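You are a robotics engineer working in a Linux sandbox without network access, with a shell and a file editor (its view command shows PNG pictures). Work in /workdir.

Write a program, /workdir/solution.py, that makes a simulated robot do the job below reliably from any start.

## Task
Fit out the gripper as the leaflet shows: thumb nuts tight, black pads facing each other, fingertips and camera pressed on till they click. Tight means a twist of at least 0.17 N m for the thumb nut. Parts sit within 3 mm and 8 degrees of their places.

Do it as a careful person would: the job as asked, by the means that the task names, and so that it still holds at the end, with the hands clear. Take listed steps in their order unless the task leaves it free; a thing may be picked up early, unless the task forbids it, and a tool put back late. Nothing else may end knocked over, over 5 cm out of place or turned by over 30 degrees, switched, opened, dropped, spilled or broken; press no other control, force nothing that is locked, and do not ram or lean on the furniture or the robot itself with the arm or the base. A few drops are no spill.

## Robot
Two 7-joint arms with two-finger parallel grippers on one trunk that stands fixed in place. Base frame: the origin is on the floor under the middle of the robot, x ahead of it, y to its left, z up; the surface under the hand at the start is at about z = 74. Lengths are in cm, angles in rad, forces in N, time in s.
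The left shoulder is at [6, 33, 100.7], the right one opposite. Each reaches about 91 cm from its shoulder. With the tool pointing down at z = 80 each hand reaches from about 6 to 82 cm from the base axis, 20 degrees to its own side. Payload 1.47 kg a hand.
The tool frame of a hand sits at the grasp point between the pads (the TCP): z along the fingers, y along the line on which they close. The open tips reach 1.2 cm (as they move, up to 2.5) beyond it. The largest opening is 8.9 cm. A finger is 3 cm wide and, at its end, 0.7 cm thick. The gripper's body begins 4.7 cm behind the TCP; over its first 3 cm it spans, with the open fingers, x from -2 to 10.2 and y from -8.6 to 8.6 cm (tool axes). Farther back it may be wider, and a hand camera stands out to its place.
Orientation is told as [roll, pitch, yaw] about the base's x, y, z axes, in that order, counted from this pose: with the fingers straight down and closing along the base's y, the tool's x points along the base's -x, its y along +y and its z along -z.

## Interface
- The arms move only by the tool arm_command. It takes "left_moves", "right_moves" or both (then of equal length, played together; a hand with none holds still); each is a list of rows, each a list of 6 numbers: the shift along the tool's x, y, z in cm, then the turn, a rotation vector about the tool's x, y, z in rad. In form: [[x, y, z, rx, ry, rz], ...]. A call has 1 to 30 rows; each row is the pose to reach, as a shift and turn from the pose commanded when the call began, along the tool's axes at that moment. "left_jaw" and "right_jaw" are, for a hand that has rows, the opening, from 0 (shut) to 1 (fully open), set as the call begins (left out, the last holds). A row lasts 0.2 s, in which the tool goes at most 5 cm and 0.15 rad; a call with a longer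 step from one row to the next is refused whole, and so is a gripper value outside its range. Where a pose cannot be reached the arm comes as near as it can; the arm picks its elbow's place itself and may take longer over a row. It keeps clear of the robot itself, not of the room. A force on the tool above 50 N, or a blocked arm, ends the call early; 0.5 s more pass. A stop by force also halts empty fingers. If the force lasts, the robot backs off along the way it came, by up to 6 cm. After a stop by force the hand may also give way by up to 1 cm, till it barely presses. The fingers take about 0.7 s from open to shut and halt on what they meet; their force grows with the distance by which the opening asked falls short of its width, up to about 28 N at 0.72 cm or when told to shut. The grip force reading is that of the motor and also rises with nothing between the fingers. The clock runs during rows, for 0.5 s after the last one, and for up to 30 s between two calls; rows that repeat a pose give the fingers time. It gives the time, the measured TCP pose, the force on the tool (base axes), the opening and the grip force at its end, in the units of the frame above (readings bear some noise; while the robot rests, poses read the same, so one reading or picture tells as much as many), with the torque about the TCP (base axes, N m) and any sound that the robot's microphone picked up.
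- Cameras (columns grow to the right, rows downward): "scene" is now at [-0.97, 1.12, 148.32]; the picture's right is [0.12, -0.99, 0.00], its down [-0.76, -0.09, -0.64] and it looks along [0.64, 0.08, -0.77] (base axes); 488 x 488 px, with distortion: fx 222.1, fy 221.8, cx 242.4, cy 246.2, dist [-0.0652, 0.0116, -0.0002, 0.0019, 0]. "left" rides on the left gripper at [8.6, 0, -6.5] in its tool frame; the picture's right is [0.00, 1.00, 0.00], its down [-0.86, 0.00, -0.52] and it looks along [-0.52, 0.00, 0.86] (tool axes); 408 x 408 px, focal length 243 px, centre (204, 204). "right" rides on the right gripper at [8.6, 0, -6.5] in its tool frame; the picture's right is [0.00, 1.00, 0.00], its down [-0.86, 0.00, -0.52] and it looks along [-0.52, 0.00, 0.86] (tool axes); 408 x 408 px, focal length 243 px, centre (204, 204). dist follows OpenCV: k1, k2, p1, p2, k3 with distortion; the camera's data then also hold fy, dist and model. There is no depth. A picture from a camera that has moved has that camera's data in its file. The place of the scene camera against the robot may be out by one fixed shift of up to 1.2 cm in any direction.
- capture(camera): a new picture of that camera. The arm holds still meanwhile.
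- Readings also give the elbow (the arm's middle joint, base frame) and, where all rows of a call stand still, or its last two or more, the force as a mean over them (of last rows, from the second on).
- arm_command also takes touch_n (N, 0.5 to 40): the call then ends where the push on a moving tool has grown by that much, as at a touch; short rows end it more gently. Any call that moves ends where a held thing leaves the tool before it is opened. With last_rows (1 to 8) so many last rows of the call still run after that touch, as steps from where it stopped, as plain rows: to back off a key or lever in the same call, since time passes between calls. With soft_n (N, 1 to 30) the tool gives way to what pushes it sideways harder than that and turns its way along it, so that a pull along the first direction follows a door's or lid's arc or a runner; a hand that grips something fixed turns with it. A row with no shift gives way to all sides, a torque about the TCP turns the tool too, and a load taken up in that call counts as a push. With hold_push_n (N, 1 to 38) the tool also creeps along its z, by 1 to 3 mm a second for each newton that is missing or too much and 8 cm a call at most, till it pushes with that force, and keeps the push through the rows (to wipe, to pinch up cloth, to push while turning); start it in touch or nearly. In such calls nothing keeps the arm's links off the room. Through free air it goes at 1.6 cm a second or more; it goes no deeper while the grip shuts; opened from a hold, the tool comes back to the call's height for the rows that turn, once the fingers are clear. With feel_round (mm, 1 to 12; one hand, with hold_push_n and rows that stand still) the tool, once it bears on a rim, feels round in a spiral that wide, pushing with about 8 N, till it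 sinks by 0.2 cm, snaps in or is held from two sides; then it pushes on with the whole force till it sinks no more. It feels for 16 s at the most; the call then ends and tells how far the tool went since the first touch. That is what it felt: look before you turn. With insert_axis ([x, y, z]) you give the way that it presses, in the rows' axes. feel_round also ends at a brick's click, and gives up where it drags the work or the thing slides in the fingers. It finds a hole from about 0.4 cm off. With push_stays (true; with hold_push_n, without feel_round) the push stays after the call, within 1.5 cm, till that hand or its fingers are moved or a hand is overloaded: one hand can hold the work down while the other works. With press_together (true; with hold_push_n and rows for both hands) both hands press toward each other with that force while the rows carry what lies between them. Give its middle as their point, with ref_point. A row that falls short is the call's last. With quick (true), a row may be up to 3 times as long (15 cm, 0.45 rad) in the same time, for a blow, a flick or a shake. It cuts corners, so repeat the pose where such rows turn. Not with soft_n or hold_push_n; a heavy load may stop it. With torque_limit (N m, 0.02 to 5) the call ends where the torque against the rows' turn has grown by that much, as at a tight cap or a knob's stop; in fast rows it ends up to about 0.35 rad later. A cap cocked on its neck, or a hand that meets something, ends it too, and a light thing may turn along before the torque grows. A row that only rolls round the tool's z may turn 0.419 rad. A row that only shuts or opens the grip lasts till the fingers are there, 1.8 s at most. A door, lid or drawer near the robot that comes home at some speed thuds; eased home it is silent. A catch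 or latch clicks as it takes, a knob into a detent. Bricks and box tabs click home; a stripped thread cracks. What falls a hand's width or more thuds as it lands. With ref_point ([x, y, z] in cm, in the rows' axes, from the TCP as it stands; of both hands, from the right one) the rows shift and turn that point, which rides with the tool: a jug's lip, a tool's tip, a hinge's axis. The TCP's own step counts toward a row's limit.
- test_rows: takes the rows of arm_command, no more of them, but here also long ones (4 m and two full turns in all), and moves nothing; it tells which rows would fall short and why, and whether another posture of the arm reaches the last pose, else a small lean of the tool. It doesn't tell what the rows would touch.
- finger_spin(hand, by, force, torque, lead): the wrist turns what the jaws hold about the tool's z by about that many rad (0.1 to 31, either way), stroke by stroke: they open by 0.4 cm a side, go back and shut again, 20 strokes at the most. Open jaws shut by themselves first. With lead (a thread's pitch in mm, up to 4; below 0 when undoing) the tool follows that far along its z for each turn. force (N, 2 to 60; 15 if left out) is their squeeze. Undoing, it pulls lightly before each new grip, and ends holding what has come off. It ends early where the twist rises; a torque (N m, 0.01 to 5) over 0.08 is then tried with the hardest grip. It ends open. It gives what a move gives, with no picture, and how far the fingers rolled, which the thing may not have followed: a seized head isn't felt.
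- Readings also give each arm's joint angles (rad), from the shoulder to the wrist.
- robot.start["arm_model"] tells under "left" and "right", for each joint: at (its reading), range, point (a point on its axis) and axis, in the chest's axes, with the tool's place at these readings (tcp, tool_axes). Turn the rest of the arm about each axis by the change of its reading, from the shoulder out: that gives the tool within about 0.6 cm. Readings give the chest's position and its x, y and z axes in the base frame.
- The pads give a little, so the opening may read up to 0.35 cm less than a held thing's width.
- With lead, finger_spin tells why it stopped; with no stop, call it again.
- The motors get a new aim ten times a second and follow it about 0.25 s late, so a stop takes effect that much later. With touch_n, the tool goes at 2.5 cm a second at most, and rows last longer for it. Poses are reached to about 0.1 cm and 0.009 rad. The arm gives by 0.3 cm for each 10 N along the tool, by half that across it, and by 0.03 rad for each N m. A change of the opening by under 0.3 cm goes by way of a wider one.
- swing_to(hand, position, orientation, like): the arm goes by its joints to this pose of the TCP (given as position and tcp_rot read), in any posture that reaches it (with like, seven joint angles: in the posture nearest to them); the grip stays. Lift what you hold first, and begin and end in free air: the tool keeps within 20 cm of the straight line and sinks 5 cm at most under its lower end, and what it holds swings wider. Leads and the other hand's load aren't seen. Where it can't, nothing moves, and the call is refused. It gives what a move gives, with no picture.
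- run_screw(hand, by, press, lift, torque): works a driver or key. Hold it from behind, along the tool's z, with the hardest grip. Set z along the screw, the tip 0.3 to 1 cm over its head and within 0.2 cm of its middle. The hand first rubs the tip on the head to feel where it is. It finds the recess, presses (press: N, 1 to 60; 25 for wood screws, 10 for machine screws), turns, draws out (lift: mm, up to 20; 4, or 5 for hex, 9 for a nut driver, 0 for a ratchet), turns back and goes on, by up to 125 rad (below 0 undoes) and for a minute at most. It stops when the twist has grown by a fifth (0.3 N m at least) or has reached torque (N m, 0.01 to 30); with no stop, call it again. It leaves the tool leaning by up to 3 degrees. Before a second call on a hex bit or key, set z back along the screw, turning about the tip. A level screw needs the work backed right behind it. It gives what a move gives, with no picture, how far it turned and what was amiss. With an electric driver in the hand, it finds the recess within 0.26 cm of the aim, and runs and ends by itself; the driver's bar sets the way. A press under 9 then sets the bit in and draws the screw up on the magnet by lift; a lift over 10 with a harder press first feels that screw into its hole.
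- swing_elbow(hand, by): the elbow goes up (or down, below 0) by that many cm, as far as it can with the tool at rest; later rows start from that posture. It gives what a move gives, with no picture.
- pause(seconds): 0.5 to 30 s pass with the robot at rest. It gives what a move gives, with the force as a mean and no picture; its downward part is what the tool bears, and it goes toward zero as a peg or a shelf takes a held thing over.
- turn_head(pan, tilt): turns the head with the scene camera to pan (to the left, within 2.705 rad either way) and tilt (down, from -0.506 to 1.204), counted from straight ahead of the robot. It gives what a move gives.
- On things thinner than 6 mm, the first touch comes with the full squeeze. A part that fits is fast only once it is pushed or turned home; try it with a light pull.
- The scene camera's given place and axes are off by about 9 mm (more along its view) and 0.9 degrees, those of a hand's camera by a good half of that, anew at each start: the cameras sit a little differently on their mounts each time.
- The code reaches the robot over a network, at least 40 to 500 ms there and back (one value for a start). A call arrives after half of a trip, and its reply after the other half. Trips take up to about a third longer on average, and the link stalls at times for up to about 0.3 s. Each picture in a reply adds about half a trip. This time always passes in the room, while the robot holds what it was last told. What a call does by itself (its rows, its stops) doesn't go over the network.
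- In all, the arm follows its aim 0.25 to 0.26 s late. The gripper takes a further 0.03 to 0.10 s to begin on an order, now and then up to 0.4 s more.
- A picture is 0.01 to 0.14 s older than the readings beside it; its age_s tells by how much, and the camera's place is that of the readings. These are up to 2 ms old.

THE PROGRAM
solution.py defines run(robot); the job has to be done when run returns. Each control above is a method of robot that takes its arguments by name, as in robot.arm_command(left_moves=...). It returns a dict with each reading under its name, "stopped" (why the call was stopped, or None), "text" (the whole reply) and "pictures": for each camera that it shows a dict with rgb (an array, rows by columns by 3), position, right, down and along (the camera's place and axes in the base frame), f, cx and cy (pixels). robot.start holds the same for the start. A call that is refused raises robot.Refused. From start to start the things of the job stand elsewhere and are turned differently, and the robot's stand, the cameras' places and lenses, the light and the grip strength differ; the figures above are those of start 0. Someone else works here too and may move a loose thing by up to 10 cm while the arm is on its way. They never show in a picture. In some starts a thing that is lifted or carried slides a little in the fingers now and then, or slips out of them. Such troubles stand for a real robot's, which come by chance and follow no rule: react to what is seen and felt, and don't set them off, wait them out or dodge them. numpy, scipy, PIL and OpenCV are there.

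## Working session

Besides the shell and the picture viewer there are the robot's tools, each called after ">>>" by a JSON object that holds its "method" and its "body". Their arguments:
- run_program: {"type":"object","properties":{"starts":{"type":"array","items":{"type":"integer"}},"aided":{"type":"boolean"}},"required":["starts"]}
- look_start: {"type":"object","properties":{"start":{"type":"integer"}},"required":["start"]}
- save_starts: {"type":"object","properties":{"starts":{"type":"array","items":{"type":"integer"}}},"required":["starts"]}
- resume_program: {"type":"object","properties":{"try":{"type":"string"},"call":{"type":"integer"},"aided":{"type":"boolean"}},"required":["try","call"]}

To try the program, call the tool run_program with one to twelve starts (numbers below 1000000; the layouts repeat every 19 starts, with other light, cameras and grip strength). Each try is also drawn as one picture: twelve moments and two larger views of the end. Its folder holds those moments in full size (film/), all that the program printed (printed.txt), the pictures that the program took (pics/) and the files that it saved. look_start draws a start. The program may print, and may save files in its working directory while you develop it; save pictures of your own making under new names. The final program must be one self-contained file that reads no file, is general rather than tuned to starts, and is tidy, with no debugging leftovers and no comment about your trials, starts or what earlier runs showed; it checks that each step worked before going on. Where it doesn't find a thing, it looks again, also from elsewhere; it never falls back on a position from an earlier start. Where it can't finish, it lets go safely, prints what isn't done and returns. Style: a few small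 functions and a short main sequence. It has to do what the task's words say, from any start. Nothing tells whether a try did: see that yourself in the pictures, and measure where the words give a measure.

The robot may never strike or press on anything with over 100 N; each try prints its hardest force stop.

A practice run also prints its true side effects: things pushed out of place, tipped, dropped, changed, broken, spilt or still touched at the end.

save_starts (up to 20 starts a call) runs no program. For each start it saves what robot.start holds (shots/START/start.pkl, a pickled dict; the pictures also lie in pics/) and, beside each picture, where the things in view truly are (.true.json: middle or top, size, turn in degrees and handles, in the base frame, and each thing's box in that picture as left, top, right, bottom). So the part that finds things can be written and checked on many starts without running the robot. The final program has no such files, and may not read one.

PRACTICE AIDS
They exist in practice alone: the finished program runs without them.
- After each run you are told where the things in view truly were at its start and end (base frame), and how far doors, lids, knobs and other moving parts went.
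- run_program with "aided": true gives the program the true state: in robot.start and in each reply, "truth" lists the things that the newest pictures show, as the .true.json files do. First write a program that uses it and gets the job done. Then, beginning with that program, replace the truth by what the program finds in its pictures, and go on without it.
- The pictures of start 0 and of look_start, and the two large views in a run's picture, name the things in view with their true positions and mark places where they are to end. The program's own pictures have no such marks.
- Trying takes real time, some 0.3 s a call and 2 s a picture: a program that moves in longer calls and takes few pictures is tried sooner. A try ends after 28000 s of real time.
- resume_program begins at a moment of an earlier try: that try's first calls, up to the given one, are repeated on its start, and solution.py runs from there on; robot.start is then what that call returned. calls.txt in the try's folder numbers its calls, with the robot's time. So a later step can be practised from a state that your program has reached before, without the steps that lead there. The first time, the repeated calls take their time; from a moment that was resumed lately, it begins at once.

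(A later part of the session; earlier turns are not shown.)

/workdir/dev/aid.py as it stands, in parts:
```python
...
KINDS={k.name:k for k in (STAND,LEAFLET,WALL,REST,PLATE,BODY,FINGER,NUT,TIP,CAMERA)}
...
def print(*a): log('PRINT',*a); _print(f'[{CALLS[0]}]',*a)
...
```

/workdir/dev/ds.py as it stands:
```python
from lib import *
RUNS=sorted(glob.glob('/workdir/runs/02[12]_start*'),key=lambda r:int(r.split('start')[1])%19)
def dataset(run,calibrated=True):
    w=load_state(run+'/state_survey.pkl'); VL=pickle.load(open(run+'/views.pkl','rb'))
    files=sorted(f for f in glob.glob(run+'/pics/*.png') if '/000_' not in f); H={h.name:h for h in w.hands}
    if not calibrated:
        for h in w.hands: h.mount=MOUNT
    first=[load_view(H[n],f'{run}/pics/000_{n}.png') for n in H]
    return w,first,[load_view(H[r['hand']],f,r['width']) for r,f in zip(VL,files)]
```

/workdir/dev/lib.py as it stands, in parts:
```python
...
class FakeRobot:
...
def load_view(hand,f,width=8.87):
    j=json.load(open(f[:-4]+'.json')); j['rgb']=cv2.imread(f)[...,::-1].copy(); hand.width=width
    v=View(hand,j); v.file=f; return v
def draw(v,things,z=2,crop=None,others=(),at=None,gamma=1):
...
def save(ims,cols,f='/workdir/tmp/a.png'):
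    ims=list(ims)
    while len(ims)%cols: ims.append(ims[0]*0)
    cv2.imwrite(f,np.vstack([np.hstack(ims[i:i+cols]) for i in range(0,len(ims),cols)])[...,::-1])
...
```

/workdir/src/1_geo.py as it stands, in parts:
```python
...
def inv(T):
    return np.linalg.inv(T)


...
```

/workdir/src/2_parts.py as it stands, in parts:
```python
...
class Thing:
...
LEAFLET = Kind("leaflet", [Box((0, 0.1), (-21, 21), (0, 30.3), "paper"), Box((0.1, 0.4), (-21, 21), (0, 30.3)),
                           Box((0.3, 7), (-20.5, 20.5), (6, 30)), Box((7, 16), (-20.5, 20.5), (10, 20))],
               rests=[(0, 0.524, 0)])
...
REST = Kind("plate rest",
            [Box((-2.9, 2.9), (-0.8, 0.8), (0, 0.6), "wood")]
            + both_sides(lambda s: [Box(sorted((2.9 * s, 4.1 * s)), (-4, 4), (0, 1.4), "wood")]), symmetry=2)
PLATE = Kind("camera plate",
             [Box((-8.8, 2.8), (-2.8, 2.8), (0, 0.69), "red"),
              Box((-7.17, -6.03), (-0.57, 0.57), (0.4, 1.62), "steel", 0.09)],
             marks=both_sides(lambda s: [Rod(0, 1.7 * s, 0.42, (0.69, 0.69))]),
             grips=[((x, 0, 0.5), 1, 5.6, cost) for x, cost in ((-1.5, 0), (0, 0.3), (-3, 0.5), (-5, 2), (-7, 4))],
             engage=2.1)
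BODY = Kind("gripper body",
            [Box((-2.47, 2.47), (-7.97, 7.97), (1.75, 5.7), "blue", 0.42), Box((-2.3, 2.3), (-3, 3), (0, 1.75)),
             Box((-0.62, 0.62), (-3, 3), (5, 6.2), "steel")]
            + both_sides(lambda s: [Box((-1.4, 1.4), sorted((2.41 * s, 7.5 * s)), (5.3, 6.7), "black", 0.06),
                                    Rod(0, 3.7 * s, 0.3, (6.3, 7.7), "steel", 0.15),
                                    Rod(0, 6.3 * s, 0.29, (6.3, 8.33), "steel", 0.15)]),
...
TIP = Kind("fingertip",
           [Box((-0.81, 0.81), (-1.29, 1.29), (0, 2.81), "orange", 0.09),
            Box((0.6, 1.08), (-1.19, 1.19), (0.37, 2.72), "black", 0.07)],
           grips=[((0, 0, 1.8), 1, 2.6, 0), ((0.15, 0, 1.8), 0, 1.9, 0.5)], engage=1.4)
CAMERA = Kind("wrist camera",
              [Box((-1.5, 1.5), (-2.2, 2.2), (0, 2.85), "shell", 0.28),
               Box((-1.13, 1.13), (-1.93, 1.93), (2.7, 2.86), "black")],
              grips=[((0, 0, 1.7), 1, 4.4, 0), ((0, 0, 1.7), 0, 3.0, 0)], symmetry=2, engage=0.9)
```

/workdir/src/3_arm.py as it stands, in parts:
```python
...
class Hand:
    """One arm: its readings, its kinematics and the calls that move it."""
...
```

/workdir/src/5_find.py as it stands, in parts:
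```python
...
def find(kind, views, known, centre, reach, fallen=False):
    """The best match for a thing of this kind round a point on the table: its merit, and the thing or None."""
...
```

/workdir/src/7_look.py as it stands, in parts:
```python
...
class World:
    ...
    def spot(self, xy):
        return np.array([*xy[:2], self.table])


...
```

>>> {"method": "run_program", "body": {"starts": [57,58,59,60,61,62,63,64,65,71], "aided": true}}

```text
start 57: the program ran to its end; ended at 1351 s after 734 calls; force stops 0; side effects: none; picture: runs/024_start57/film.png
truly, at the start (base frame, cm): camera plate middle [44.9, 27.5, 76.0], turned -177.0 degrees; gripper body middle [72.6, 33.5, 78.1], turned 104.0 degrees; gripper finger middle [82.8, -19.5, 77.6], turned 25.0 degrees; gripper finger middle [71.2, -20.8, 77.6], turned -115.0 degrees; thumb nut middle [47.6, 2.2, 74.7], turned 117.0 degrees; fingertip middle [49.3, -4.3, 75.4], turned -63.0 degrees; thumb nut middle [70.0, -28.9, 74.7], turned 51.0 degrees; fingertip middle [55.8, 3.1, 75.4], turned -21.0 degrees; wrist camera middle [56.1, -3.3, 75.4], turned -29.0 degrees; plate rest middle [49.1, 23.3, 74.7], turned -100.0 degrees
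truly, at the end (base frame, cm): camera plate middle [63.8, 11.5, 78.8], turned -89.0 degrees; gripper body middle [66.8, 11.5, 82.8], turned 90.0 degrees; gripper finger middle [66.7, 15.9, 89.0], turned 90.0 degrees; gripper finger middle [66.8, 7.1, 89.0], turned -91.0 degrees; thumb nut middle [66.7, 17.8, 86.9], turned 83.0 degrees; fingertip middle [66.7, 13.2, 92.6], turned 90.0 degrees; thumb nut middle [66.8, 5.2, 86.9], turned 117.0 degrees; fingertip middle [66.8, 9.7, 92.6], turned -90.0 degrees; wrist camera middle [60.2, 11.4, 80.1], turned -89.0 degrees; plate rest middle [49.2, 23.4, 74.7], turned -100.0 degrees
[91] shift camera plate
[168] shift gripper finger

start 58: the program did not end by itself; ended at 181 s after 100 calls; force stops 0; side effects: none; picture: runs/024_start58/film.png
truly, at the start (base frame, cm): camera plate middle [55.1, 22.1, 75.6], turned -98.0 degrees; gripper body middle [75.1, 35.4, 78.1], turned -91.0 degrees; gripper finger middle [66.7, -6.0, 77.6], turned -165.0 degrees; gripper finger middle [76.4, 22.3, 77.6], turned -91.0 degrees; thumb nut middle [71.3, -17.2, 74.7], turned -11.0 degrees; fingertip middle [56.5, -18.6, 75.4], turned 162.0 degrees; thumb nut middle [56.3, 0.2, 74.7], turned -100.0 degrees; fingertip middle [57.0, -8.6, 75.4], turned -10.0 degrees; wrist camera middle [50.4, -14.8, 75.4], turned 176.0 degrees; plate rest middle [54.0, 30.4, 74.7], turned -117.0 degrees
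truly, at the end (base frame, cm): camera plate middle [55.1, 22.1, 75.6], turned -98.0 degrees; gripper body middle [75.1, 35.4, 78.1], turned -91.0 degrees; gripper finger middle [66.7, -6.0, 77.6], turned -165.0 degrees; gripper finger middle [76.4, 22.3, 77.6], turned -91.0 degrees; thumb nut middle [71.3, -17.2, 74.7], turned -11.0 degrees; fingertip middle [56.5, -18.6, 75.4], turned 162.0 degrees; thumb nut middle [56.3, 0.2, 74.7], turned -100.0 degrees; fingertip middle [57.0, -8.6, 75.4], turned -10.0 degrees; wrist camera middle [50.4, -14.8, 75.4], turned 176.0 degrees; plate rest middle [54.0, 30.4, 74.7], turned -117.0 degrees; gripper leaflet middle [90.9, 11.5, 87.3], turned -90.0 degrees

start 59: the program ran to its end; ended at 2224 s after 1268 calls; force stops 0; side effects: none; picture: runs/024_start59/film.png
truly, at the start (base frame, cm): camera plate middle [72.0, -6.5, 75.5], turned 176.0 degrees; gripper body middle [75.1, 34.7, 78.1], turned 96.0 degrees; gripper finger middle [57.4, 3.2, 77.6], turned 178.0 degrees; gripper finger middle [60.9, -20.0, 77.6], turned 108.0 degrees; thumb nut middle [57.3, 12.5, 74.7], turned -123.0 degrees; fingertip middle [51.4, -2.9, 75.4], turned -170.0 degrees; thumb nut middle [76.2, -15.7, 74.7], turned 12.0 degrees; fingertip middle [76.4, -29.5, 75.4], turned -118.0 degrees; wrist camera middle [44.6, -7.0, 75.4], turned -96.0 degrees; plate rest middle [63.8, 23.5, 74.7], turned -90.0 degrees
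truly, at the end (base frame, cm): camera plate middle [68.8, 6.5, 78.8], turned -89.0 degrees; gripper body middle [71.8, 6.5, 82.8], turned 89.0 degrees; gripper finger middle [71.9, 10.8, 89.0], turned 90.0 degrees; gripper finger middle [71.7, 2.1, 89.0], turned -92.0 degrees; thumb nut middle [71.9, 12.8, 86.9], turned -149.0 degrees; fingertip middle [71.9, 8.2, 92.6], turned 90.0 degrees; thumb nut middle [71.7, 0.2, 86.9], turned 60.0 degrees; fingertip middle [71.7, 4.7, 92.6], turned -92.0 degrees; wrist camera middle [65.2, 6.4, 80.1], turned 91.0 degrees; plate rest middle [63.8, 23.5, 74.7], turned -90.0 degrees
[99] shift camera plate
[443] Trying again: the thumb nut is not where it was
[466] Trying again: the thumb nut is not where it was
[489] Trying again: the thumb nut is not where it was
[512] Trying again: the thumb nut is not where it was
[535] Trying again: the thumb nut is not where it was
[557] Trying again: the thumb nut is not where it was
[580] Trying again: there is no room to grip the thumb nut this way
[581] shift thumb nut
[594] Trying again: the thumb nut did not come between the fingers
[631] Trying again: the thumb nut sits badly in the fingers
[646] Trying again: the thumb nut is not where it was
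[934] shift fingertip
[992] Trying again: the fingertip sits badly in the fingers
[1007] Trying again: the fingertip is not where it was
[1028] Trying again: the fingertip is not where it was
[1049] Trying again: the fingertip is not where it was
[1081] Trying again: the fingertip is not where it was
[1102] Trying again: the fingertip is not where it was
[1126] shift fingertip
[1147] shift fingertip
[1171] Trying again: the fingertip is not where it was

start 60: the program ran to its end; ended at 1552 s after 649 calls; force stops 0; side effects: none; picture: runs/024_start60/film.png
truly, at the start (base frame, cm): camera plate middle [48.8, 0.0, 74.8], turned 40.0 degrees; gripper body middle [72.2, 28.2, 78.1], turned 46.0 degrees; gripper finger middle [51.4, -28.1, 77.6], turned -34.0 degrees; gripper finger middle [62.9, -21.7, 77.6], turned -169.0 degrees; thumb nut middle [57.7, -7.9, 74.7], turned -8.0 degrees; fingertip middle [64.4, -14.0, 75.4], turned -25.0 degrees; thumb nut middle [78.0, 12.4, 74.7], turned -21.0 degrees; fingertip middle [77.3, 6.5, 75.4], turned 165.0 degrees; wrist camera middle [67.5, -6.0, 75.4], turned 160.0 degrees; plate rest middle [58.8, 23.5, 74.7], turned -90.0 degrees
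truly, at the end (base frame, cm): camera plate middle [63.8, 6.5, 78.8], turned -90.0 degrees; gripper body middle [66.8, 6.5, 82.8], turned -91.0 degrees; gripper finger middle [66.7, 2.0, 89.0], turned -91.0 degrees; gripper finger middle [66.8, 10.8, 89.0], turned 89.0 degrees; thumb nut middle [61.0, 22.5, 75.2], turned 103.0 degrees; fingertip middle [64.4, -14.0, 75.4], turned -25.0 degrees; thumb nut middle [66.9, 12.8, 86.9], turned -72.0 degrees; fingertip middle [46.0, 16.1, 75.4], turned -130.0 degrees; wrist camera middle [67.5, -6.0, 75.4], turned 160.0 degrees; plate rest middle [58.9, 24.3, 74.7], turned -86.0 degrees
[121] shift fingertip
[307] Trying again: the thumb nut slipped out of the fingers
[337] Trying again: the thumb nut did not come between the fingers
[497] shift thumb nut
[497] Trying again: the thumb nut cannot be gripped where it seems to lie
[510] shift thumb nut
[510] Trying again: the thumb nut cannot be gripped where it seems to lie
[525] shift thumb nut
[525] Trying again: the thumb nut cannot be gripped where it seems to lie
[538] shift thumb nut
[538] Trying again: the thumb nut cannot be gripped where it seems to lie
[551] shift thumb nut
[551] Trying again: the thumb nut cannot be gripped where it seems to lie
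[566] shift thumb nut
[566] Trying again: the thumb nut cannot be gripped where it seems to lie
[579] shift thumb nut
[579] Trying again: the thumb nut cannot be gripped where it seems to lie
[592] shift thumb nut
[592] Trying again: the thumb nut cannot be gripped where it seems to lie
[607] shift thumb nut
[607] Trying again: the thumb nut cannot be gripped where it seems to lie
[620] shift thumb nut
[620] Trying again: the thumb nut cannot be gripped where it seems to lie
[633] shift thumb nut
[633] Trying again: the thumb nut cannot be gripped where it seems to lie
[648] shift thumb nut
[648] Trying again: the thumb nut cannot be gripped where it seems to lie
[648] Stopped: a step failed too often. Not fitted: thumb nut, fingertip, fingertip, wrist camera

start 61: the program ran to its end; ended at 850 s after 486 calls; force stops 0; side effects: none; picture: runs/024_start61/film.png
truly, at the start (base frame, cm): camera plate middle [60.5, 28.8, 76.2], turned -170.0 degrees; gripper body middle [50.7, 8.5, 78.1], turned -160.0 degrees; gripper finger middle [73.1, -21.9, 77.6], turned -70.0 degrees; gripper finger middle [75.3, 12.2, 77.6], turned -180.0 degrees; thumb nut middle [73.2, 20.5, 74.7], turned 30.0 degrees; fingertip middle [45.4, -18.4, 75.4], turned 86.0 degrees; thumb nut middle [53.8, -5.2, 74.7], turned -14.0 degrees; fingertip middle [73.4, -6.3, 75.4], turned -132.0 degrees; wrist camera middle [61.5, -4.2, 75.4], turned 17.0 degrees; plate rest middle [61.2, 27.6, 74.7], turned -65.0 degrees
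truly, at the end (base frame, cm): camera plate middle [63.9, 11.6, 79.8], turned -90.0 degrees; gripper body middle [50.5, 8.5, 78.1], turned -159.0 degrees; gripper finger middle [73.1, -21.9, 77.6], turned -70.0 degrees; gripper finger middle [75.3, 12.2, 77.6], turned -180.0 degrees; thumb nut middle [44.0, 18.0, 74.7], turned -19.0 degrees; fingertip middle [45.4, -18.4, 75.4], turned 86.0 degrees; thumb nut middle [53.8, -5.2, 74.7], turned -14.0 degrees; fingertip middle [73.4, -6.3, 75.4], turned -132.0 degrees; wrist camera middle [61.5, -4.2, 75.4], turned 17.0 degrees; plate rest middle [61.2, 27.6, 74.7], turned -65.0 degrees
[116] shift thumb nut
[184] Trying again: the camera plate does not go on
[239] Trying again: the camera plate does not go on
[287] Trying again: the camera plate sits badly in the fingers
[346] Trying again: the camera plate does not go on
[376] Trying again: the camera plate slipped out of the fingers
[392] shift camera plate
[392] Trying again: the camera plate cannot be gripped where it seems to lie
[423] Trying again: the left hand was stopped on its way
[423] Trying again: the camera plate slipped out of the fingers
[439] shift camera plate
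[439] Trying again: the camera plate cannot be gripped where it seems to lie
[456] shift camera plate
[469] Trying again: the left hand was stopped on its way
[469] Trying again: the camera plate slipped out of the fingers
[483] shift camera plate
[483] Trying again: the camera plate cannot be gripped where it seems to lie
[483] Stopped: a step failed too often. Not fitted: camera plate, gripper body, gripper finger, gripper finger, thumb nut, thumb nut, fingertip, fingertip, wrist camera

start 62: the program ran to its end; ended at 1251 s after 615 calls; force stops 0; side effects: none; picture: runs/024_start62/film.png
truly, at the start (base frame, cm): camera plate middle [46.7, 20.2, 74.8], turned 77.0 degrees; gripper body middle [70.9, 32.9, 78.1], turned 58.0 degrees; gripper finger middle [65.9, -2.8, 77.6], turned -135.0 degrees; gripper finger middle [58.6, -15.2, 77.6], turned 40.0 degrees; thumb nut middle [72.4, 21.6, 74.7], turned -113.0 degrees; fingertip middle [58.2, -4.3, 75.4], turned 52.0 degrees; thumb nut middle [46.5, -27.9, 74.7], turned -90.0 degrees; fingertip middle [49.0, -1.8, 75.4], turned -17.0 degrees; wrist camera middle [74.1, 5.8, 75.4], turned -114.0 degrees; plate rest middle [58.8, 28.5, 74.7], turned -90.0 degrees
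truly, at the end (base frame, cm): camera plate middle [63.8, 11.5, 78.8], turned -90.0 degrees; gripper body middle [66.8, 11.5, 82.8], turned -90.0 degrees; gripper finger middle [66.8, 7.1, 89.0], turned -90.0 degrees; gripper finger middle [66.7, 15.9, 89.0], turned 90.0 degrees; thumb nut middle [66.8, 17.8, 86.9], turned -103.0 degrees; fingertip middle [58.2, -4.3, 75.4], turned 52.0 degrees; thumb nut middle [46.5, -27.9, 74.7], turned -90.0 degrees; fingertip middle [49.0, -1.8, 75.4], turned -17.0 degrees; wrist camera middle [42.0, 8.0, 75.4], turned -130.0 degrees; plate rest middle [58.8, 28.5, 74.7], turned -90.0 degrees
[114] shift wrist camera
[150] Trying again: the camera plate did not come between the fingers
[230] Trying again: the gripper finger is not where it was
[271] Trying again: the gripper finger is not where it was
[300] Trying again: the gripper finger is not where it was
[328] Trying again: the gripper finger is not where it was
[361] Trying again: the gripper finger is not where it was
[392] Trying again: the gripper finger is not where it was
[603] Trying again: the right hand has no free way
[604] Trying again: the right hand has no free way
[605] Trying again: the right hand has no free way
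[606] Trying again: the right hand has no free way
[607] Trying again: the right hand has no free way
[608] Trying again: the right hand has no free way
[609] Trying again: the right hand has no free way
[610] Trying again: the right hand has no free way
[611] Trying again: the right hand has no free way
[612] Trying again: the right hand has no free way
[613] Trying again: the right hand has no free way
[614] Trying again: the right hand has no free way
[614] Stopped: a step failed too often. Not fitted: thumb nut, fingertip, fingertip, wrist camera

start 63: the program ran to its end; ended at 1942 s after 872 calls; force stops 0; side effects: none; picture: runs/024_start63/film.png
truly, at the start (base frame, cm): camera plate middle [47.0, 24.1, 75.7], turned 15.0 degrees; gripper body middle [72.7, 23.1, 78.1], turned -113.0 degrees; gripper finger middle [49.4, 3.9, 77.6], turned -83.0 degrees; gripper finger middle [53.9, -11.3, 77.6], turned 23.0 degrees; thumb nut middle [76.2, -2.5, 74.7], turned -179.0 degrees; fingertip middle [74.4, -29.0, 75.4], turned -39.0 degrees; thumb nut middle [66.6, -15.8, 74.7], turned -67.0 degrees; fingertip middle [65.5, -8.1, 75.4], turned -170.0 degrees; wrist camera middle [39.4, -1.7, 75.4], turned 47.0 degrees; plate rest middle [49.3, 15.5, 74.7], turned -106.0 degrees
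truly, at the end (base frame, cm): camera plate middle [63.8, 6.4, 78.8], turned -89.0 degrees; gripper body middle [66.8, 6.5, 82.8], turned 90.0 degrees; gripper finger middle [66.8, 2.1, 89.0], turned -90.0 degrees; gripper finger middle [66.8, 10.9, 89.0], turned 89.0 degrees; thumb nut middle [66.8, 12.8, 86.9], turned 70.0 degrees; fingertip middle [37.0, 17.4, 74.9], turned 155.0 degrees; thumb nut middle [66.8, 0.2, 86.9], turned -10.0 degrees; fingertip middle [66.7, 8.3, 92.6], turned 91.0 degrees; wrist camera middle [39.4, -1.7, 75.4], turned 47.0 degrees; plate rest middle [49.3, 15.5, 74.7], turned -106.0 degrees
[114] shift thumb nut
[616] shift fingertip
[678] Trying again: the left hand has no free way
[690] Trying again: the fingertip is not where it was
[861] Stopped: a fingertip was not found. Not fitted: fingertip, wrist camera

start 64: the program did not end by itself; ended at 170 s after 88 calls; force stops 0; side effects: none; picture: runs/024_start64/film.png
truly, at the start (base frame, cm): camera plate middle [50.3, 20.2, 75.9], turned 178.0 degrees; gripper body middle [69.4, 25.4, 78.1], turned -87.0 degrees; gripper finger middle [59.6, -7.1, 77.6], turned 109.0 degrees; gripper finger middle [65.9, -1.5, 77.6], turned -116.0 degrees; thumb nut middle [42.6, -9.7, 74.7], turned -99.0 degrees; fingertip middle [75.3, 14.9, 75.4], turned -7.0 degrees; thumb nut middle [69.0, -31.8, 74.7], turned -3.0 degrees; fingertip middle [46.6, 9.5, 75.4], turned -177.0 degrees; wrist camera middle [70.1, -16.5, 75.4], turned 73.0 degrees; plate rest middle [50.2, 26.7, 74.7], turned -56.0 degrees
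truly, at the end (base frame, cm): camera plate middle [50.3, 20.2, 75.9], turned 178.0 degrees; gripper body middle [69.4, 25.4, 78.1], turned -87.0 degrees; gripper finger middle [59.6, -7.1, 77.6], turned 109.0 degrees; gripper finger middle [65.9, -1.5, 77.6], turned -116.0 degrees; thumb nut middle [42.6, -9.7, 74.7], turned -99.0 degrees; fingertip middle [75.3, 14.9, 75.4], turned -7.0 degrees; thumb nut middle [69.0, -31.8, 74.7], turned -3.0 degrees; fingertip middle [46.6, 9.5, 75.4], turned -177.0 degrees; wrist camera middle [70.1, -16.5, 75.4], turned 73.0 degrees; plate rest middle [50.2, 26.7, 74.7], turned -56.0 degrees

start 65: the program ran to its end; ended at 523 s after 274 calls; force stops 0; side effects: none; picture: runs/024_start65/film.png
truly, at the start (base frame, cm): camera plate middle [54.0, 22.6, 75.8], turned -115.0 degrees; gripper body middle [76.6, 22.0, 78.1], turned 71.0 degrees; gripper finger middle [64.7, -16.8, 77.6], turned -49.0 degrees; gripper finger middle [68.3, -34.3, 77.6], turned -118.0 degrees; thumb nut middle [65.5, -8.7, 74.7], turned 41.0 degrees; fingertip middle [61.3, -42.0, 75.4], turned 106.0 degrees; thumb nut middle [57.4, 13.1, 74.7], turned -115.0 degrees; fingertip middle [57.8, -15.2, 75.4], turned -52.0 degrees; wrist camera middle [59.7, -4.4, 75.4], turned 51.0 degrees; plate rest middle [60.7, 21.7, 74.7], turned -78.0 degrees
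truly, at the end (base frame, cm): camera plate middle [68.8, 1.4, 78.8], turned -90.0 degrees; gripper body middle [69.3, 21.5, 76.7], turned 70.0 degrees; gripper finger middle [64.7, -16.8, 77.6], turned -49.0 degrees; gripper finger middle [68.3, -34.3, 77.6], turned -118.0 degrees; thumb nut middle [65.5, -8.7, 74.7], turned 41.0 degrees; fingertip middle [61.3, -42.0, 75.4], turned 106.0 degrees; thumb nut middle [57.4, 13.1, 74.7], turned -115.0 degrees; fingertip middle [57.8, -15.2, 75.4], turned -52.0 degrees; wrist camera middle [59.7, -4.4, 75.4], turned 51.0 degrees; plate rest middle [60.7, 21.7, 74.7], turned -79.0 degrees
[123] Trying again: the left hand was stopped on its way
[123] Trying again: the gripper body slipped out of the fingers
[137] shift gripper body
[137] Trying again: the gripper body cannot be gripped where it seems to lie
[153] shift gripper body
[153] Trying again: the gripper body cannot be gripped where it seems to lie
[169] shift gripper body
[169] Trying again: the gripper body cannot be gripped where it seems to lie
[185] shift gripper body
[185] Trying again: the gripper body cannot be gripped where it seems to lie
[201] shift gripper body
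[201] Trying again: the gripper body cannot be gripped where it seems to lie
[215] shift gripper body
[215] Trying again: the gripper body cannot be gripped where it seems to lie
[228] shift gripper body
[228] Trying again: the gripper body cannot be gripped where it seems to lie
[241] shift gripper body
[241] Trying again: the gripper body cannot be gripped where it seems to lie
[257] shift gripper body
[257] Trying again: the gripper body cannot be gripped where it seems to lie
[273] shift gripper body
[273] Trying again: the gripper body cannot be gripped where it seems to lie
[273] Stopped: a step failed too often. Not fitted: gripper body, gripper finger, gripper finger, thumb nut, thumb nut, fingertip, fingertip, wrist camera

start 71: the program ran to its end; ended at 1032 s after 521 calls; force stops 0; side effects: none; picture: runs/024_start71/film.png
truly, at the start (base frame, cm): camera plate middle [68.0, 26.7, 76.1], turned -104.0 degrees; gripper body middle [80.7, 24.7, 78.1], turned -100.0 degrees; gripper finger middle [70.3, -22.0, 77.6], turned 152.0 degrees; gripper finger middle [69.2, -11.2, 77.6], turned -102.0 degrees; thumb nut middle [50.7, 13.4, 74.7], turned 80.0 degrees; fingertip middle [61.1, -5.6, 75.4], turned 121.0 degrees; thumb nut middle [53.1, 5.6, 74.7], turned -113.0 degrees; fingertip middle [78.8, -3.6, 75.4], turned 23.0 degrees; wrist camera middle [45.7, -20.1, 75.4], turned 12.0 degrees; plate rest middle [64.5, 29.7, 74.7], turned -119.0 degrees
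truly, at the end (base frame, cm): camera plate middle [68.8, 6.5, 78.8], turned -90.0 degrees; gripper body middle [71.8, 6.5, 82.8], turned -91.0 degrees; gripper finger middle [71.9, 10.9, 89.0], turned 89.0 degrees; gripper finger middle [71.7, 2.1, 89.0], turned -91.0 degrees; thumb nut middle [50.7, 13.4, 74.7], turned 80.0 degrees; fingertip middle [61.1, -5.6, 75.4], turned 121.0 degrees; thumb nut middle [53.1, 5.6, 74.7], turned -113.0 degrees; fingertip middle [48.0, -8.0, 75.4], turned -50.0 degrees; wrist camera middle [45.7, -20.1, 75.4], turned 12.0 degrees; plate rest middle [64.5, 29.7, 74.7], turned -119.0 degrees
[89] shift fingertip
[164] shift gripper body
[187] Trying again: the gripper body is not where it was
[344] Trying again: there is no room to grip the thumb nut this way
[352] Trying again: there is no room to grip the thumb nut this way
[353] shift thumb nut
[353] Trying again: the thumb nut cannot be gripped where it seems to lie
[376] Trying again: there is no room to grip the thumb nut this way
[377] shift thumb nut
[377] Trying again: the thumb nut cannot be gripped where it seems to lie
[415] Trying again: there is no room to grip the thumb nut this way
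[416] shift thumb nut
[416] Trying again: the thumb nut cannot be gripped where it seems to lie
[439] Trying again: there is no room to grip the thumb nut this way
[440] shift thumb nut
[440] Trying again: the thumb nut cannot be gripped where it seems to lie
[484] Trying again: there is no room to grip the thumb nut this way
[485] shift thumb nut
[485] Trying again: the thumb nut cannot be gripped where it seems to lie
[508] Trying again: there is no room to grip the thumb nut this way
[508] Stopped: a step failed too often. Not fitted: thumb nut, thumb nut, fingertip, fingertip, wrist camera
```

```bash
cd /workdir; for s in 58 64; do cat runs/024_start$s/printed.txt | tail -5; tail -3 runs/024_start$s/log.txt | cut -c1-150; ls runs/024_start$s; done; grep -h " cal " runs/024_*/log.txt | cut -c1-80; grep -H TRUTH runs/024_*/log.txt | cut -c15-130 | head -70
```

```text
  82  137   find wrist camera 20 1.40 ('#8', array([ 50.4, -14.8,  75.5]), array([-0.  ,  0.  , -1.64]))
  82  137   find fingertip 20 1.30 ('#9', array([ 56.6, -18.6,  75.5]), array([-0.  ,  0.  , -0.31]))
  82  137   find fingertip 20 0.97 ('#10', array([57. , -8.6, 75.4]), array([0.  , 0.  , 2.95]))
calls.txt
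film
film.png
log.txt
pics
printed.txt
solution.py
  78  129   find plate rest 17 1.16 ('#6', array([50.2, 26.7, 74.7]), array([ 0. , -0. ,  0.6]))
  78  129   find wrist camera 17 1.36 ('#7', array([ 70.1, -16.5,  75.4]), array([ 0. ,  0. , -0.3]))
  78  129   find fingertip 17 1.08 ('#8', array([46.6,  9.6, 75.4]), array([-0.  , -0.  ,  0.09]))
calls.txt
film
film.png
log.txt
pics
printed.txt
solution.py
  78  107   cal 0.83 [66.815 11.519 74.013] [-0. -0. -0.]
  78  107   cal 0.67 [62.296 11.52  74.137] [-0.     0.     3.141]
  69  102   cal 0.81 [66.833 11.516 74.025] [ 0.  0. -0.]
  69  102   cal 0.67 [62.326 11.517 74.059] [ 0.    -0.     3.141]
  81  109   cal 0.81 [71.82   6.487 73.983] [-0.    -0.     0.001]
  81  109   cal 0.63 [67.32   6.481 74.031] [-0.     0.     3.141]
  81  125   cal 0.84 [66.847  6.504 74.   ] [ 0. -0.  0.]
  81  125   cal 0.66 [62.345  6.503 74.071] [ 0.     0.    -3.141]
  78  103   cal 0.78 [66.851 11.472 74.048] [-0.    -0.    -0.001]
  78  103   cal 0.62 [62.335 11.465 74.166] [-0.     0.     3.141]
  82  112   cal 0.86 [66.8   11.498 74.017] [ 0.  0. -0.]
  82  112   cal 0.68 [62.277 11.509 74.141] [-0.     0.    -3.141]
  81  120   cal 0.84 [66.809  6.517 73.933] [ 0.    -0.     0.002]
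  81  120   cal 0.67 [62.309  6.519 74.032] [ 0.    0.   -3.14]
  78  129   cal 0.83 [66.814 11.52  73.998] [-0. -0.  0.]
  78  129   cal 0.66 [62.289 11.531 74.163] [ 0.    -0.    -3.141]
  77  101   cal 0.85 [71.851  1.511 74.024] [ 0. -0.  0.]
  77  101   cal 0.66 [67.355  1.506 74.007] [ 0.     0.    -3.141]
  88  142   cal 0.90 [71.8    6.512 73.984] [-0.    -0.     0.001]
  88  142   cal 0.69 [67.285  6.514 74.029] [ 0.   -0.   -3.14]
57/log.txt: 113  192   TRUTH camera plate [36.2, 9.8, 74.8] yaw -159.0 tilt 0 off 1.1
57/log.txt: 468  836   TRUTH thumb nut [66.9, 17.8, 86.9] yaw 81.0 tilt 0 off 0.6
57/log.txt: 600 1133   TRUTH thumb nut [66.7, 5.2, 86.9] yaw 116.0 tilt 0 off 0.7
59/log.txt: 427  782   TRUTH thumb nut [71.9, 12.8, 86.9] yaw -149.0 tilt 0 off 0.6
59/log.txt: 450  818   TRUTH thumb nut [76.2, -15.7, 74.7] yaw 12.0 tilt 0 off 31.2
59/log.txt: 600 1074   TRUTH thumb nut [70.6, -11.9, 74.7] yaw 1.0 tilt 0 off 27.5
59/log.txt: 625 1120   TRUTH thumb nut [72.1, 0.2, 89.3] yaw 52.0 tilt 5 off 0.4
59/log.txt: 646 1147   TRUTH thumb nut [48.1, 12.3, 74.7] yaw 62.0 tilt 0 off 0.8
59/log.txt: 884 1611   TRUTH thumb nut [71.7, 0.2, 86.9] yaw 60.0 tilt 0 off 0.6
59/log.txt:1007 1802   TRUTH fingertip [47.9, 12.3, 75.4] yaw 112.0 tilt 0 off 0.9
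59/log.txt:1171 2064   TRUTH fingertip [52.4, -16.4, 75.4] yaw 132.0 tilt 0 off 0.7
60/log.txt: 307  637   TRUTH thumb nut [61.0, 22.5, 75.2] yaw 103.0 tilt 90 off 17.7
60/log.txt: 307  637   TRUTH plate rest [58.9, 24.3, 74.7] yaw -86.0 tilt 0 off 0.7
60/log.txt: 342  718   TRUTH thumb nut [77.7, 18.2, 74.7] yaw -34.0 tilt 0 off 17.2
60/log.txt: 496 1120   TRUTH thumb nut [66.9, 12.8, 86.9] yaw -72.0 tilt 0 off 0.7
61/log.txt: 189  363   TRUTH camera plate [40.1, 32.1, 78.1] yaw -4.0 tilt 10 off 0.4
61/log.txt: 196  373   TRUTH camera plate [39.9, 32.1, 74.8] yaw -3.0 tilt 0 off 1.0
61/log.txt: 287  509   TRUTH camera plate [64.0, 11.5, 83.1] yaw -90.0 tilt 12 off 0.9
61/log.txt: 376  654   TRUTH camera plate [63.9, 11.5, 79.8] yaw -90.0 tilt 8 off 2.3
62/log.txt: 157  298   TRUTH camera plate [45.3, 23.5, 74.8] yaw 75.0 tilt 0 off 99.0
62/log.txt: 246  449   TRUTH gripper finger [58.6, -15.2, 77.6] yaw 40.0 tilt 0 off 14.3
62/log.txt: 601 1154   TRUTH thumb nut [66.8, 17.8, 86.9] yaw -103.0 tilt 0 off 0.6
63/log.txt: 154  303   TRUTH thumb nut [36.0, 16.0, 74.7] yaw -164.0 tilt 0 off 0.5
63/log.txt: 380  798   TRUTH thumb nut [66.8, 12.8, 86.9] yaw 69.0 tilt 0 off 0.5
63/log.txt: 572 1222   TRUTH thumb nut [66.7, 0.2, 86.9] yaw -11.0 tilt 0 off 0.5
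63/log.txt: 669 1391   TRUTH fingertip [66.8, 5.7, 93.7] yaw -91.0 tilt 24 off 1.1
63/log.txt: 690 1427   TRUTH fingertip [37.0, 17.4, 74.9] yaw 155.0 tilt 90 off 1.4
65/log.txt: 129  224   TRUTH gripper body [69.3, 21.5, 76.7] yaw 70.0 tilt 88 off 99.0
71/log.txt: 187  360   TRUTH gripper body [42.0, 29.4, 78.1] yaw 179.0 tilt 0 off 0.9
71/log.txt: 349  673   TRUTH thumb nut [53.1, 5.6, 74.7] yaw -113.0 tilt 0 off 0.6
71/log.txt: 359  691   TRUTH thumb nut [50.7, 13.4, 74.7] yaw 80.0 tilt 0 off 0.6
```

```bash
cd /workdir; tail -3 runs/024_start58/calls.txt; tail -2 runs/024_start64/calls.txt; grep find runs/024_start58/log.txt | cut -c1-110| tail -9; free -m; cd dev; cat > t17.py <<'E'
from ds import *
import resource
def mem(tag): print(tag,resource.getrusage(resource.RUSAGE_SELF).ru_maxrss//1024,round(time.process_time(),1),flush=True)
w,first,views=dataset(RUNS[1]); views=first+views; mem('load'); known=w.things[:1]; C=np.array([65,0,74.])
for kind in (LEAFLET,BODY,PLATE,REST,CAMERA,TIP,TIP):
    m,t=find(kind,views,known,C,50); known.append(t); mem(f'{kind.name} {m:.2f}')
m,t=find(TIP,views,known[:-1],w.spot(t.middle),5,True); mem(f'fallen {m:.2f}')
E
python3 t17.py
```

```text
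98 180.2 s arm_command
99 181.1 s arm_command
100 181.2 s capture
87 169.3 s arm_command
88 169.6 s capture
  69  102   find stand 17 1.00 ('#2', array([64.6, 11.5, 76.4]), array([0.  , 0.  , 0.01]))
  69  102   find leaflet 17 0.89 ('#3', array([96.1, 11.7, 83.3]), array([-0.  ,  0.52,  0.  ]))
  82  137   find leaflet 20 1.22 ('#4', array([95.9, 11.4, 83.5]), array([ 0.  ,  0.52, -0.  ]))
  82  137   find gripper body 20 1.30 ('#5', array([75.1, 35.5, 78.2]), array([ 0.  , -0.  , -0.02]))
  82  137   find camera plate 20 1.30 ('#6', array([55.2, 22.1, 75.6]), array([-0.17, -0.03, -0.14]))
  82  137   find plate rest 20 1.27 ('#7', array([54. , 30.4, 74.7]), array([-0.  ,  0.  ,  2.68]))
  82  137   find wrist camera 20 1.40 ('#8', array([ 50.4, -14.8,  75.5]), array([-0.  ,  0.  , -1.64]))
  82  137   find fingertip 20 1.30 ('#9', array([ 56.6, -18.6,  75.5]), array([-0.  ,  0.  , -0.31]))
  82  137   find fingertip 20 0.97 ('#10', array([57. , -8.6, 75.4]), array([0.  , 0.  , 2.95]))
               total        used        free      shared  buff/cache   available
Mem:            3984         288        3768          13         103        3696
Swap:              0           0           0
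load 187 0.8
leaflet 1.31 317 4.1
gripper body 1.38 357 5.0
camera plate 1.37 357 7.7
plate rest 1.48 357 8.4
wrist camera 1.40 373 9.5
fingertip 1.12 397 10.6
fingertip 1.33 397 12.0
fallen 1.30 464 14.0
```

```bash
cd /workdir; for s in 59 62 63 71; do echo == $s; grep -B3 "not where it was\|no room" runs/024_start$s/log.txt | grep "refit\|pick\|PRINT" | cut -c1-150 | awk 'NR<=14'; done; cat > dev/fv.py <<'E'
# fv.py run fit-ids... : draw the logged fits
from lib import *
def load(run):
    run=glob.glob(f'/workdir/runs/{run}')[0]; F=pickle.load(open(run+'/fits.pkl','rb')); V=pickle.load(open(run+'/views.pkl','rb'))
    files=sorted((f for f in glob.glob(run+'/pics/*.png') if '/000_' not in f),key=lambda f:int(os.path.basename(f).split('_')[0])); R=FakeRobot(0)
    st=sorted(glob.glob(run+'/state_*.pkl')); H={n:Hand(R,n) for n in('left','right')}
    if st:
        for h,s in zip(H.values(),pickle.load(open(st[0],'rb'))['hands']): h.mount,h.offsets,h.table_tint=s['mount'],s['offsets'],s['tint']
    def view(i,camera=None,tool=None):
        v=load_view(H[V[i]['hand']],files[i],V[i]['width']); v.index=i
        if camera is not None: v.camera,v.tool=camera,tool; v.eye,v.inward=camera[:3,3],inv(camera)
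        return v
    def get(k):
        f=F[k]; return Thing(KINDS[f['kind']],f['T']),[view(*x) for x in f['views'] if x[0]>=0],[Thing(KINDS[n],T) for n,T in f['others']]
    return F,V,view,get
if __name__=='__main__':
    ims=[]; z=int(os.environ.get('Z',2))
    for a in sys.argv[1:]:
        if '_' in a: F,V,view,get=load(a); continue
        t,vs,o=get(int(a))
        for v in vs[-int(os.environ.get('N',1)):]: ims.append(draw(v,[t],z,400,o))
    save(ims,min(4,len(ims)))
E
sed -i 's/    v=View(hand,j); v.file=f; return v/    v=View(hand,j); v.file=f; v.rgb=j["rgb"].astype(np.float32)\/255; return v/' dev/lib.py
```

```text
== 59
 428  783  pick thumb nut cost 7.8 right w2.4+1.8 turn 0.8 from [ 76.2 -15.7  74.7] G[-0.8  0.   3.1] pick -161/20 place -104/20
 440  805    refit #71 0.85 [-0.02 -0.    0.  ] [0. 0. 0.]
 443  808    refit #72 0.71 [-0.01 -0.02 -0.  ] [ 0.  0. -0.]
 443  808 PRINT Trying again: the thumb nut is not where it was
 460  837  pick thumb nut cost 6.8 right w2.4+1.8 turn 0.8 from [ 76.2 -15.7  74.7] G[-0.8  0.   3.1] pick -165/20 place -104/20
 463  845    refit #74 0.87 [0.05 0.02 0.  ] [ 0.  0. -0.]
 466  847    refit #75 0.64 [0.05 0.01 0.  ] [ 0.  0. -0.]
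 466  847 PRINT Trying again: the thumb nut is not where it was
 483  876  pick thumb nut cost 6.8 right w2.4+1.8 turn 0.8 from [ 76.2 -15.7  74.7] G[-0.8  0.   3.1] pick -162/20 place -104/20
 486  884    refit #77 0.90 [ 0.02 -0.02  0.01] [ 0. -0. -0.]
 489  887    refit #78 0.71 [0.04 0.   0.01] [ 0. -0. -0.]
 489  887 PRINT Trying again: the thumb nut is not where it was
 506  916  pick thumb nut cost 6.8 right w2.4+1.8 turn 0.8 from [ 76.2 -15.7  74.7] G[-0.8  0.   3.1] pick -166/20 place -104/20
 509  923    refit #80 0.90 [ 0.04 -0.01  0.01] [ 0. -0. -0.]
== 62
 219  407  pick gripper finger cost 1.9 left w1.2+1.8 turn 0 from [ 58.6 -15.2  77.7] G[ 2.5 -0.2  5.6] pick 130/10 place 180/10
 227  420    refit #43 0.88 [ 0.03  0.06 -0.04] [-0.    -0.     0.012]
 230  422    refit #44 0.62 [ 0.06 -0.11  0.38] [ 0.017  0.028 -0.001]
 230  422 PRINT Trying again: the gripper finger is not where it was
 256  469  pick gripper finger cost 2.9 left w1.2+1.8 turn 0 from [ 58.6 -15.2  77.6] G[ 2.5 -0.2  5.6] pick 130/10 place 180/10
 268  487    refit #46 0.86 [-0.02  0.05  0.05] [ 0.   -0.    0.01]
 271  490    refit #47 0.66 [ 0.02 -0.13  0.51] [ 0.019  0.03  -0.002]
 271  490 PRINT Trying again: the gripper finger is not where it was
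 290  528  pick gripper finger cost 2.9 left w1.2+1.8 turn 0 from [ 58.6 -15.2  77.7] G[ 2.5 -0.2  5.6] pick 130/10 place 180/10
 300  544    refit #49 0.69 [-0.05  0.07  0.01] [-0.    -0.     0.018]
 300  544 PRINT Trying again: the gripper finger is not where it was
 314  577  pick gripper finger cost 2.9 left w1.2+1.8 turn 0 from [ 58.6 -15.2  77.6] G[ 2.5 -0.2  5.6] pick 130/10 place 180/10
 323  592    refit #51 0.82 [-0.02  0.05  0.03] [ 0.    -0.     0.018]
 328  598    refit #52 0.69 [-0.03  0.03  0.03] [ 0.    -0.    -0.016]
== 63
 690 1427    refit #115 -0.15 [-0.05  0.02 -0.37] [-0.003 -0.002  0.002]
 690 1427 PRINT Trying again: the fingertip is not where it was
== 71
 187  360    refit #32 0.40 [ 0.07 -0.03 -0.48] [-0.001 -0.002 -0.   ]
 187  360 PRINT Trying again: the gripper body is not where it was
 341  658    refit #69 1.18 [-0.13 -0.11 -0.63] [-0.067  0.058 -0.   ]
 344  662    refit #70 1.19 [-0.11 -0.1  -0.63] [-0.056  0.077  0.001]
 344  662    refit #71 1.33 [-0.17 -0.09 -0.57] [-0.051  0.111  0.002]
 344  662 PRINT Trying again: there is no room to grip the thumb nut this way
 349  673    refit #72 1.19 [-0.12 -0.11 -0.66] [-0.061  0.07   0.001]
 352  677    refit #73 1.19 [-0.12 -0.15 -0.63] [-0.069  0.081  0.002]
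 352  677    refit #74 1.30 [-0.12 -0.14 -0.63] [-0.062  0.073  0.001]
 352  677 PRINT Trying again: there is no room to grip the thumb nut this way
 372  725    refit #76 1.18 [ 0.01 -0.01 -0.  ] [-0.  0.  0.]
 376  730    refit #77 1.17 [-0.12 -0.11 -0.61] [-0.055  0.099  0.002]
 376  730    refit #78 1.32 [-0.17 -0.11 -0.69] [-0.043  0.12   0.002]
 376  730 PRINT Trying again: there is no room to grip the thumb nut this way
```

```bash
cd /workdir/dev; Z=3 python3 fv.py 024_start59 71 72 024_start62 43 44 024_start71 69 70 32 024_start63 115
```

```text
(no output)
```

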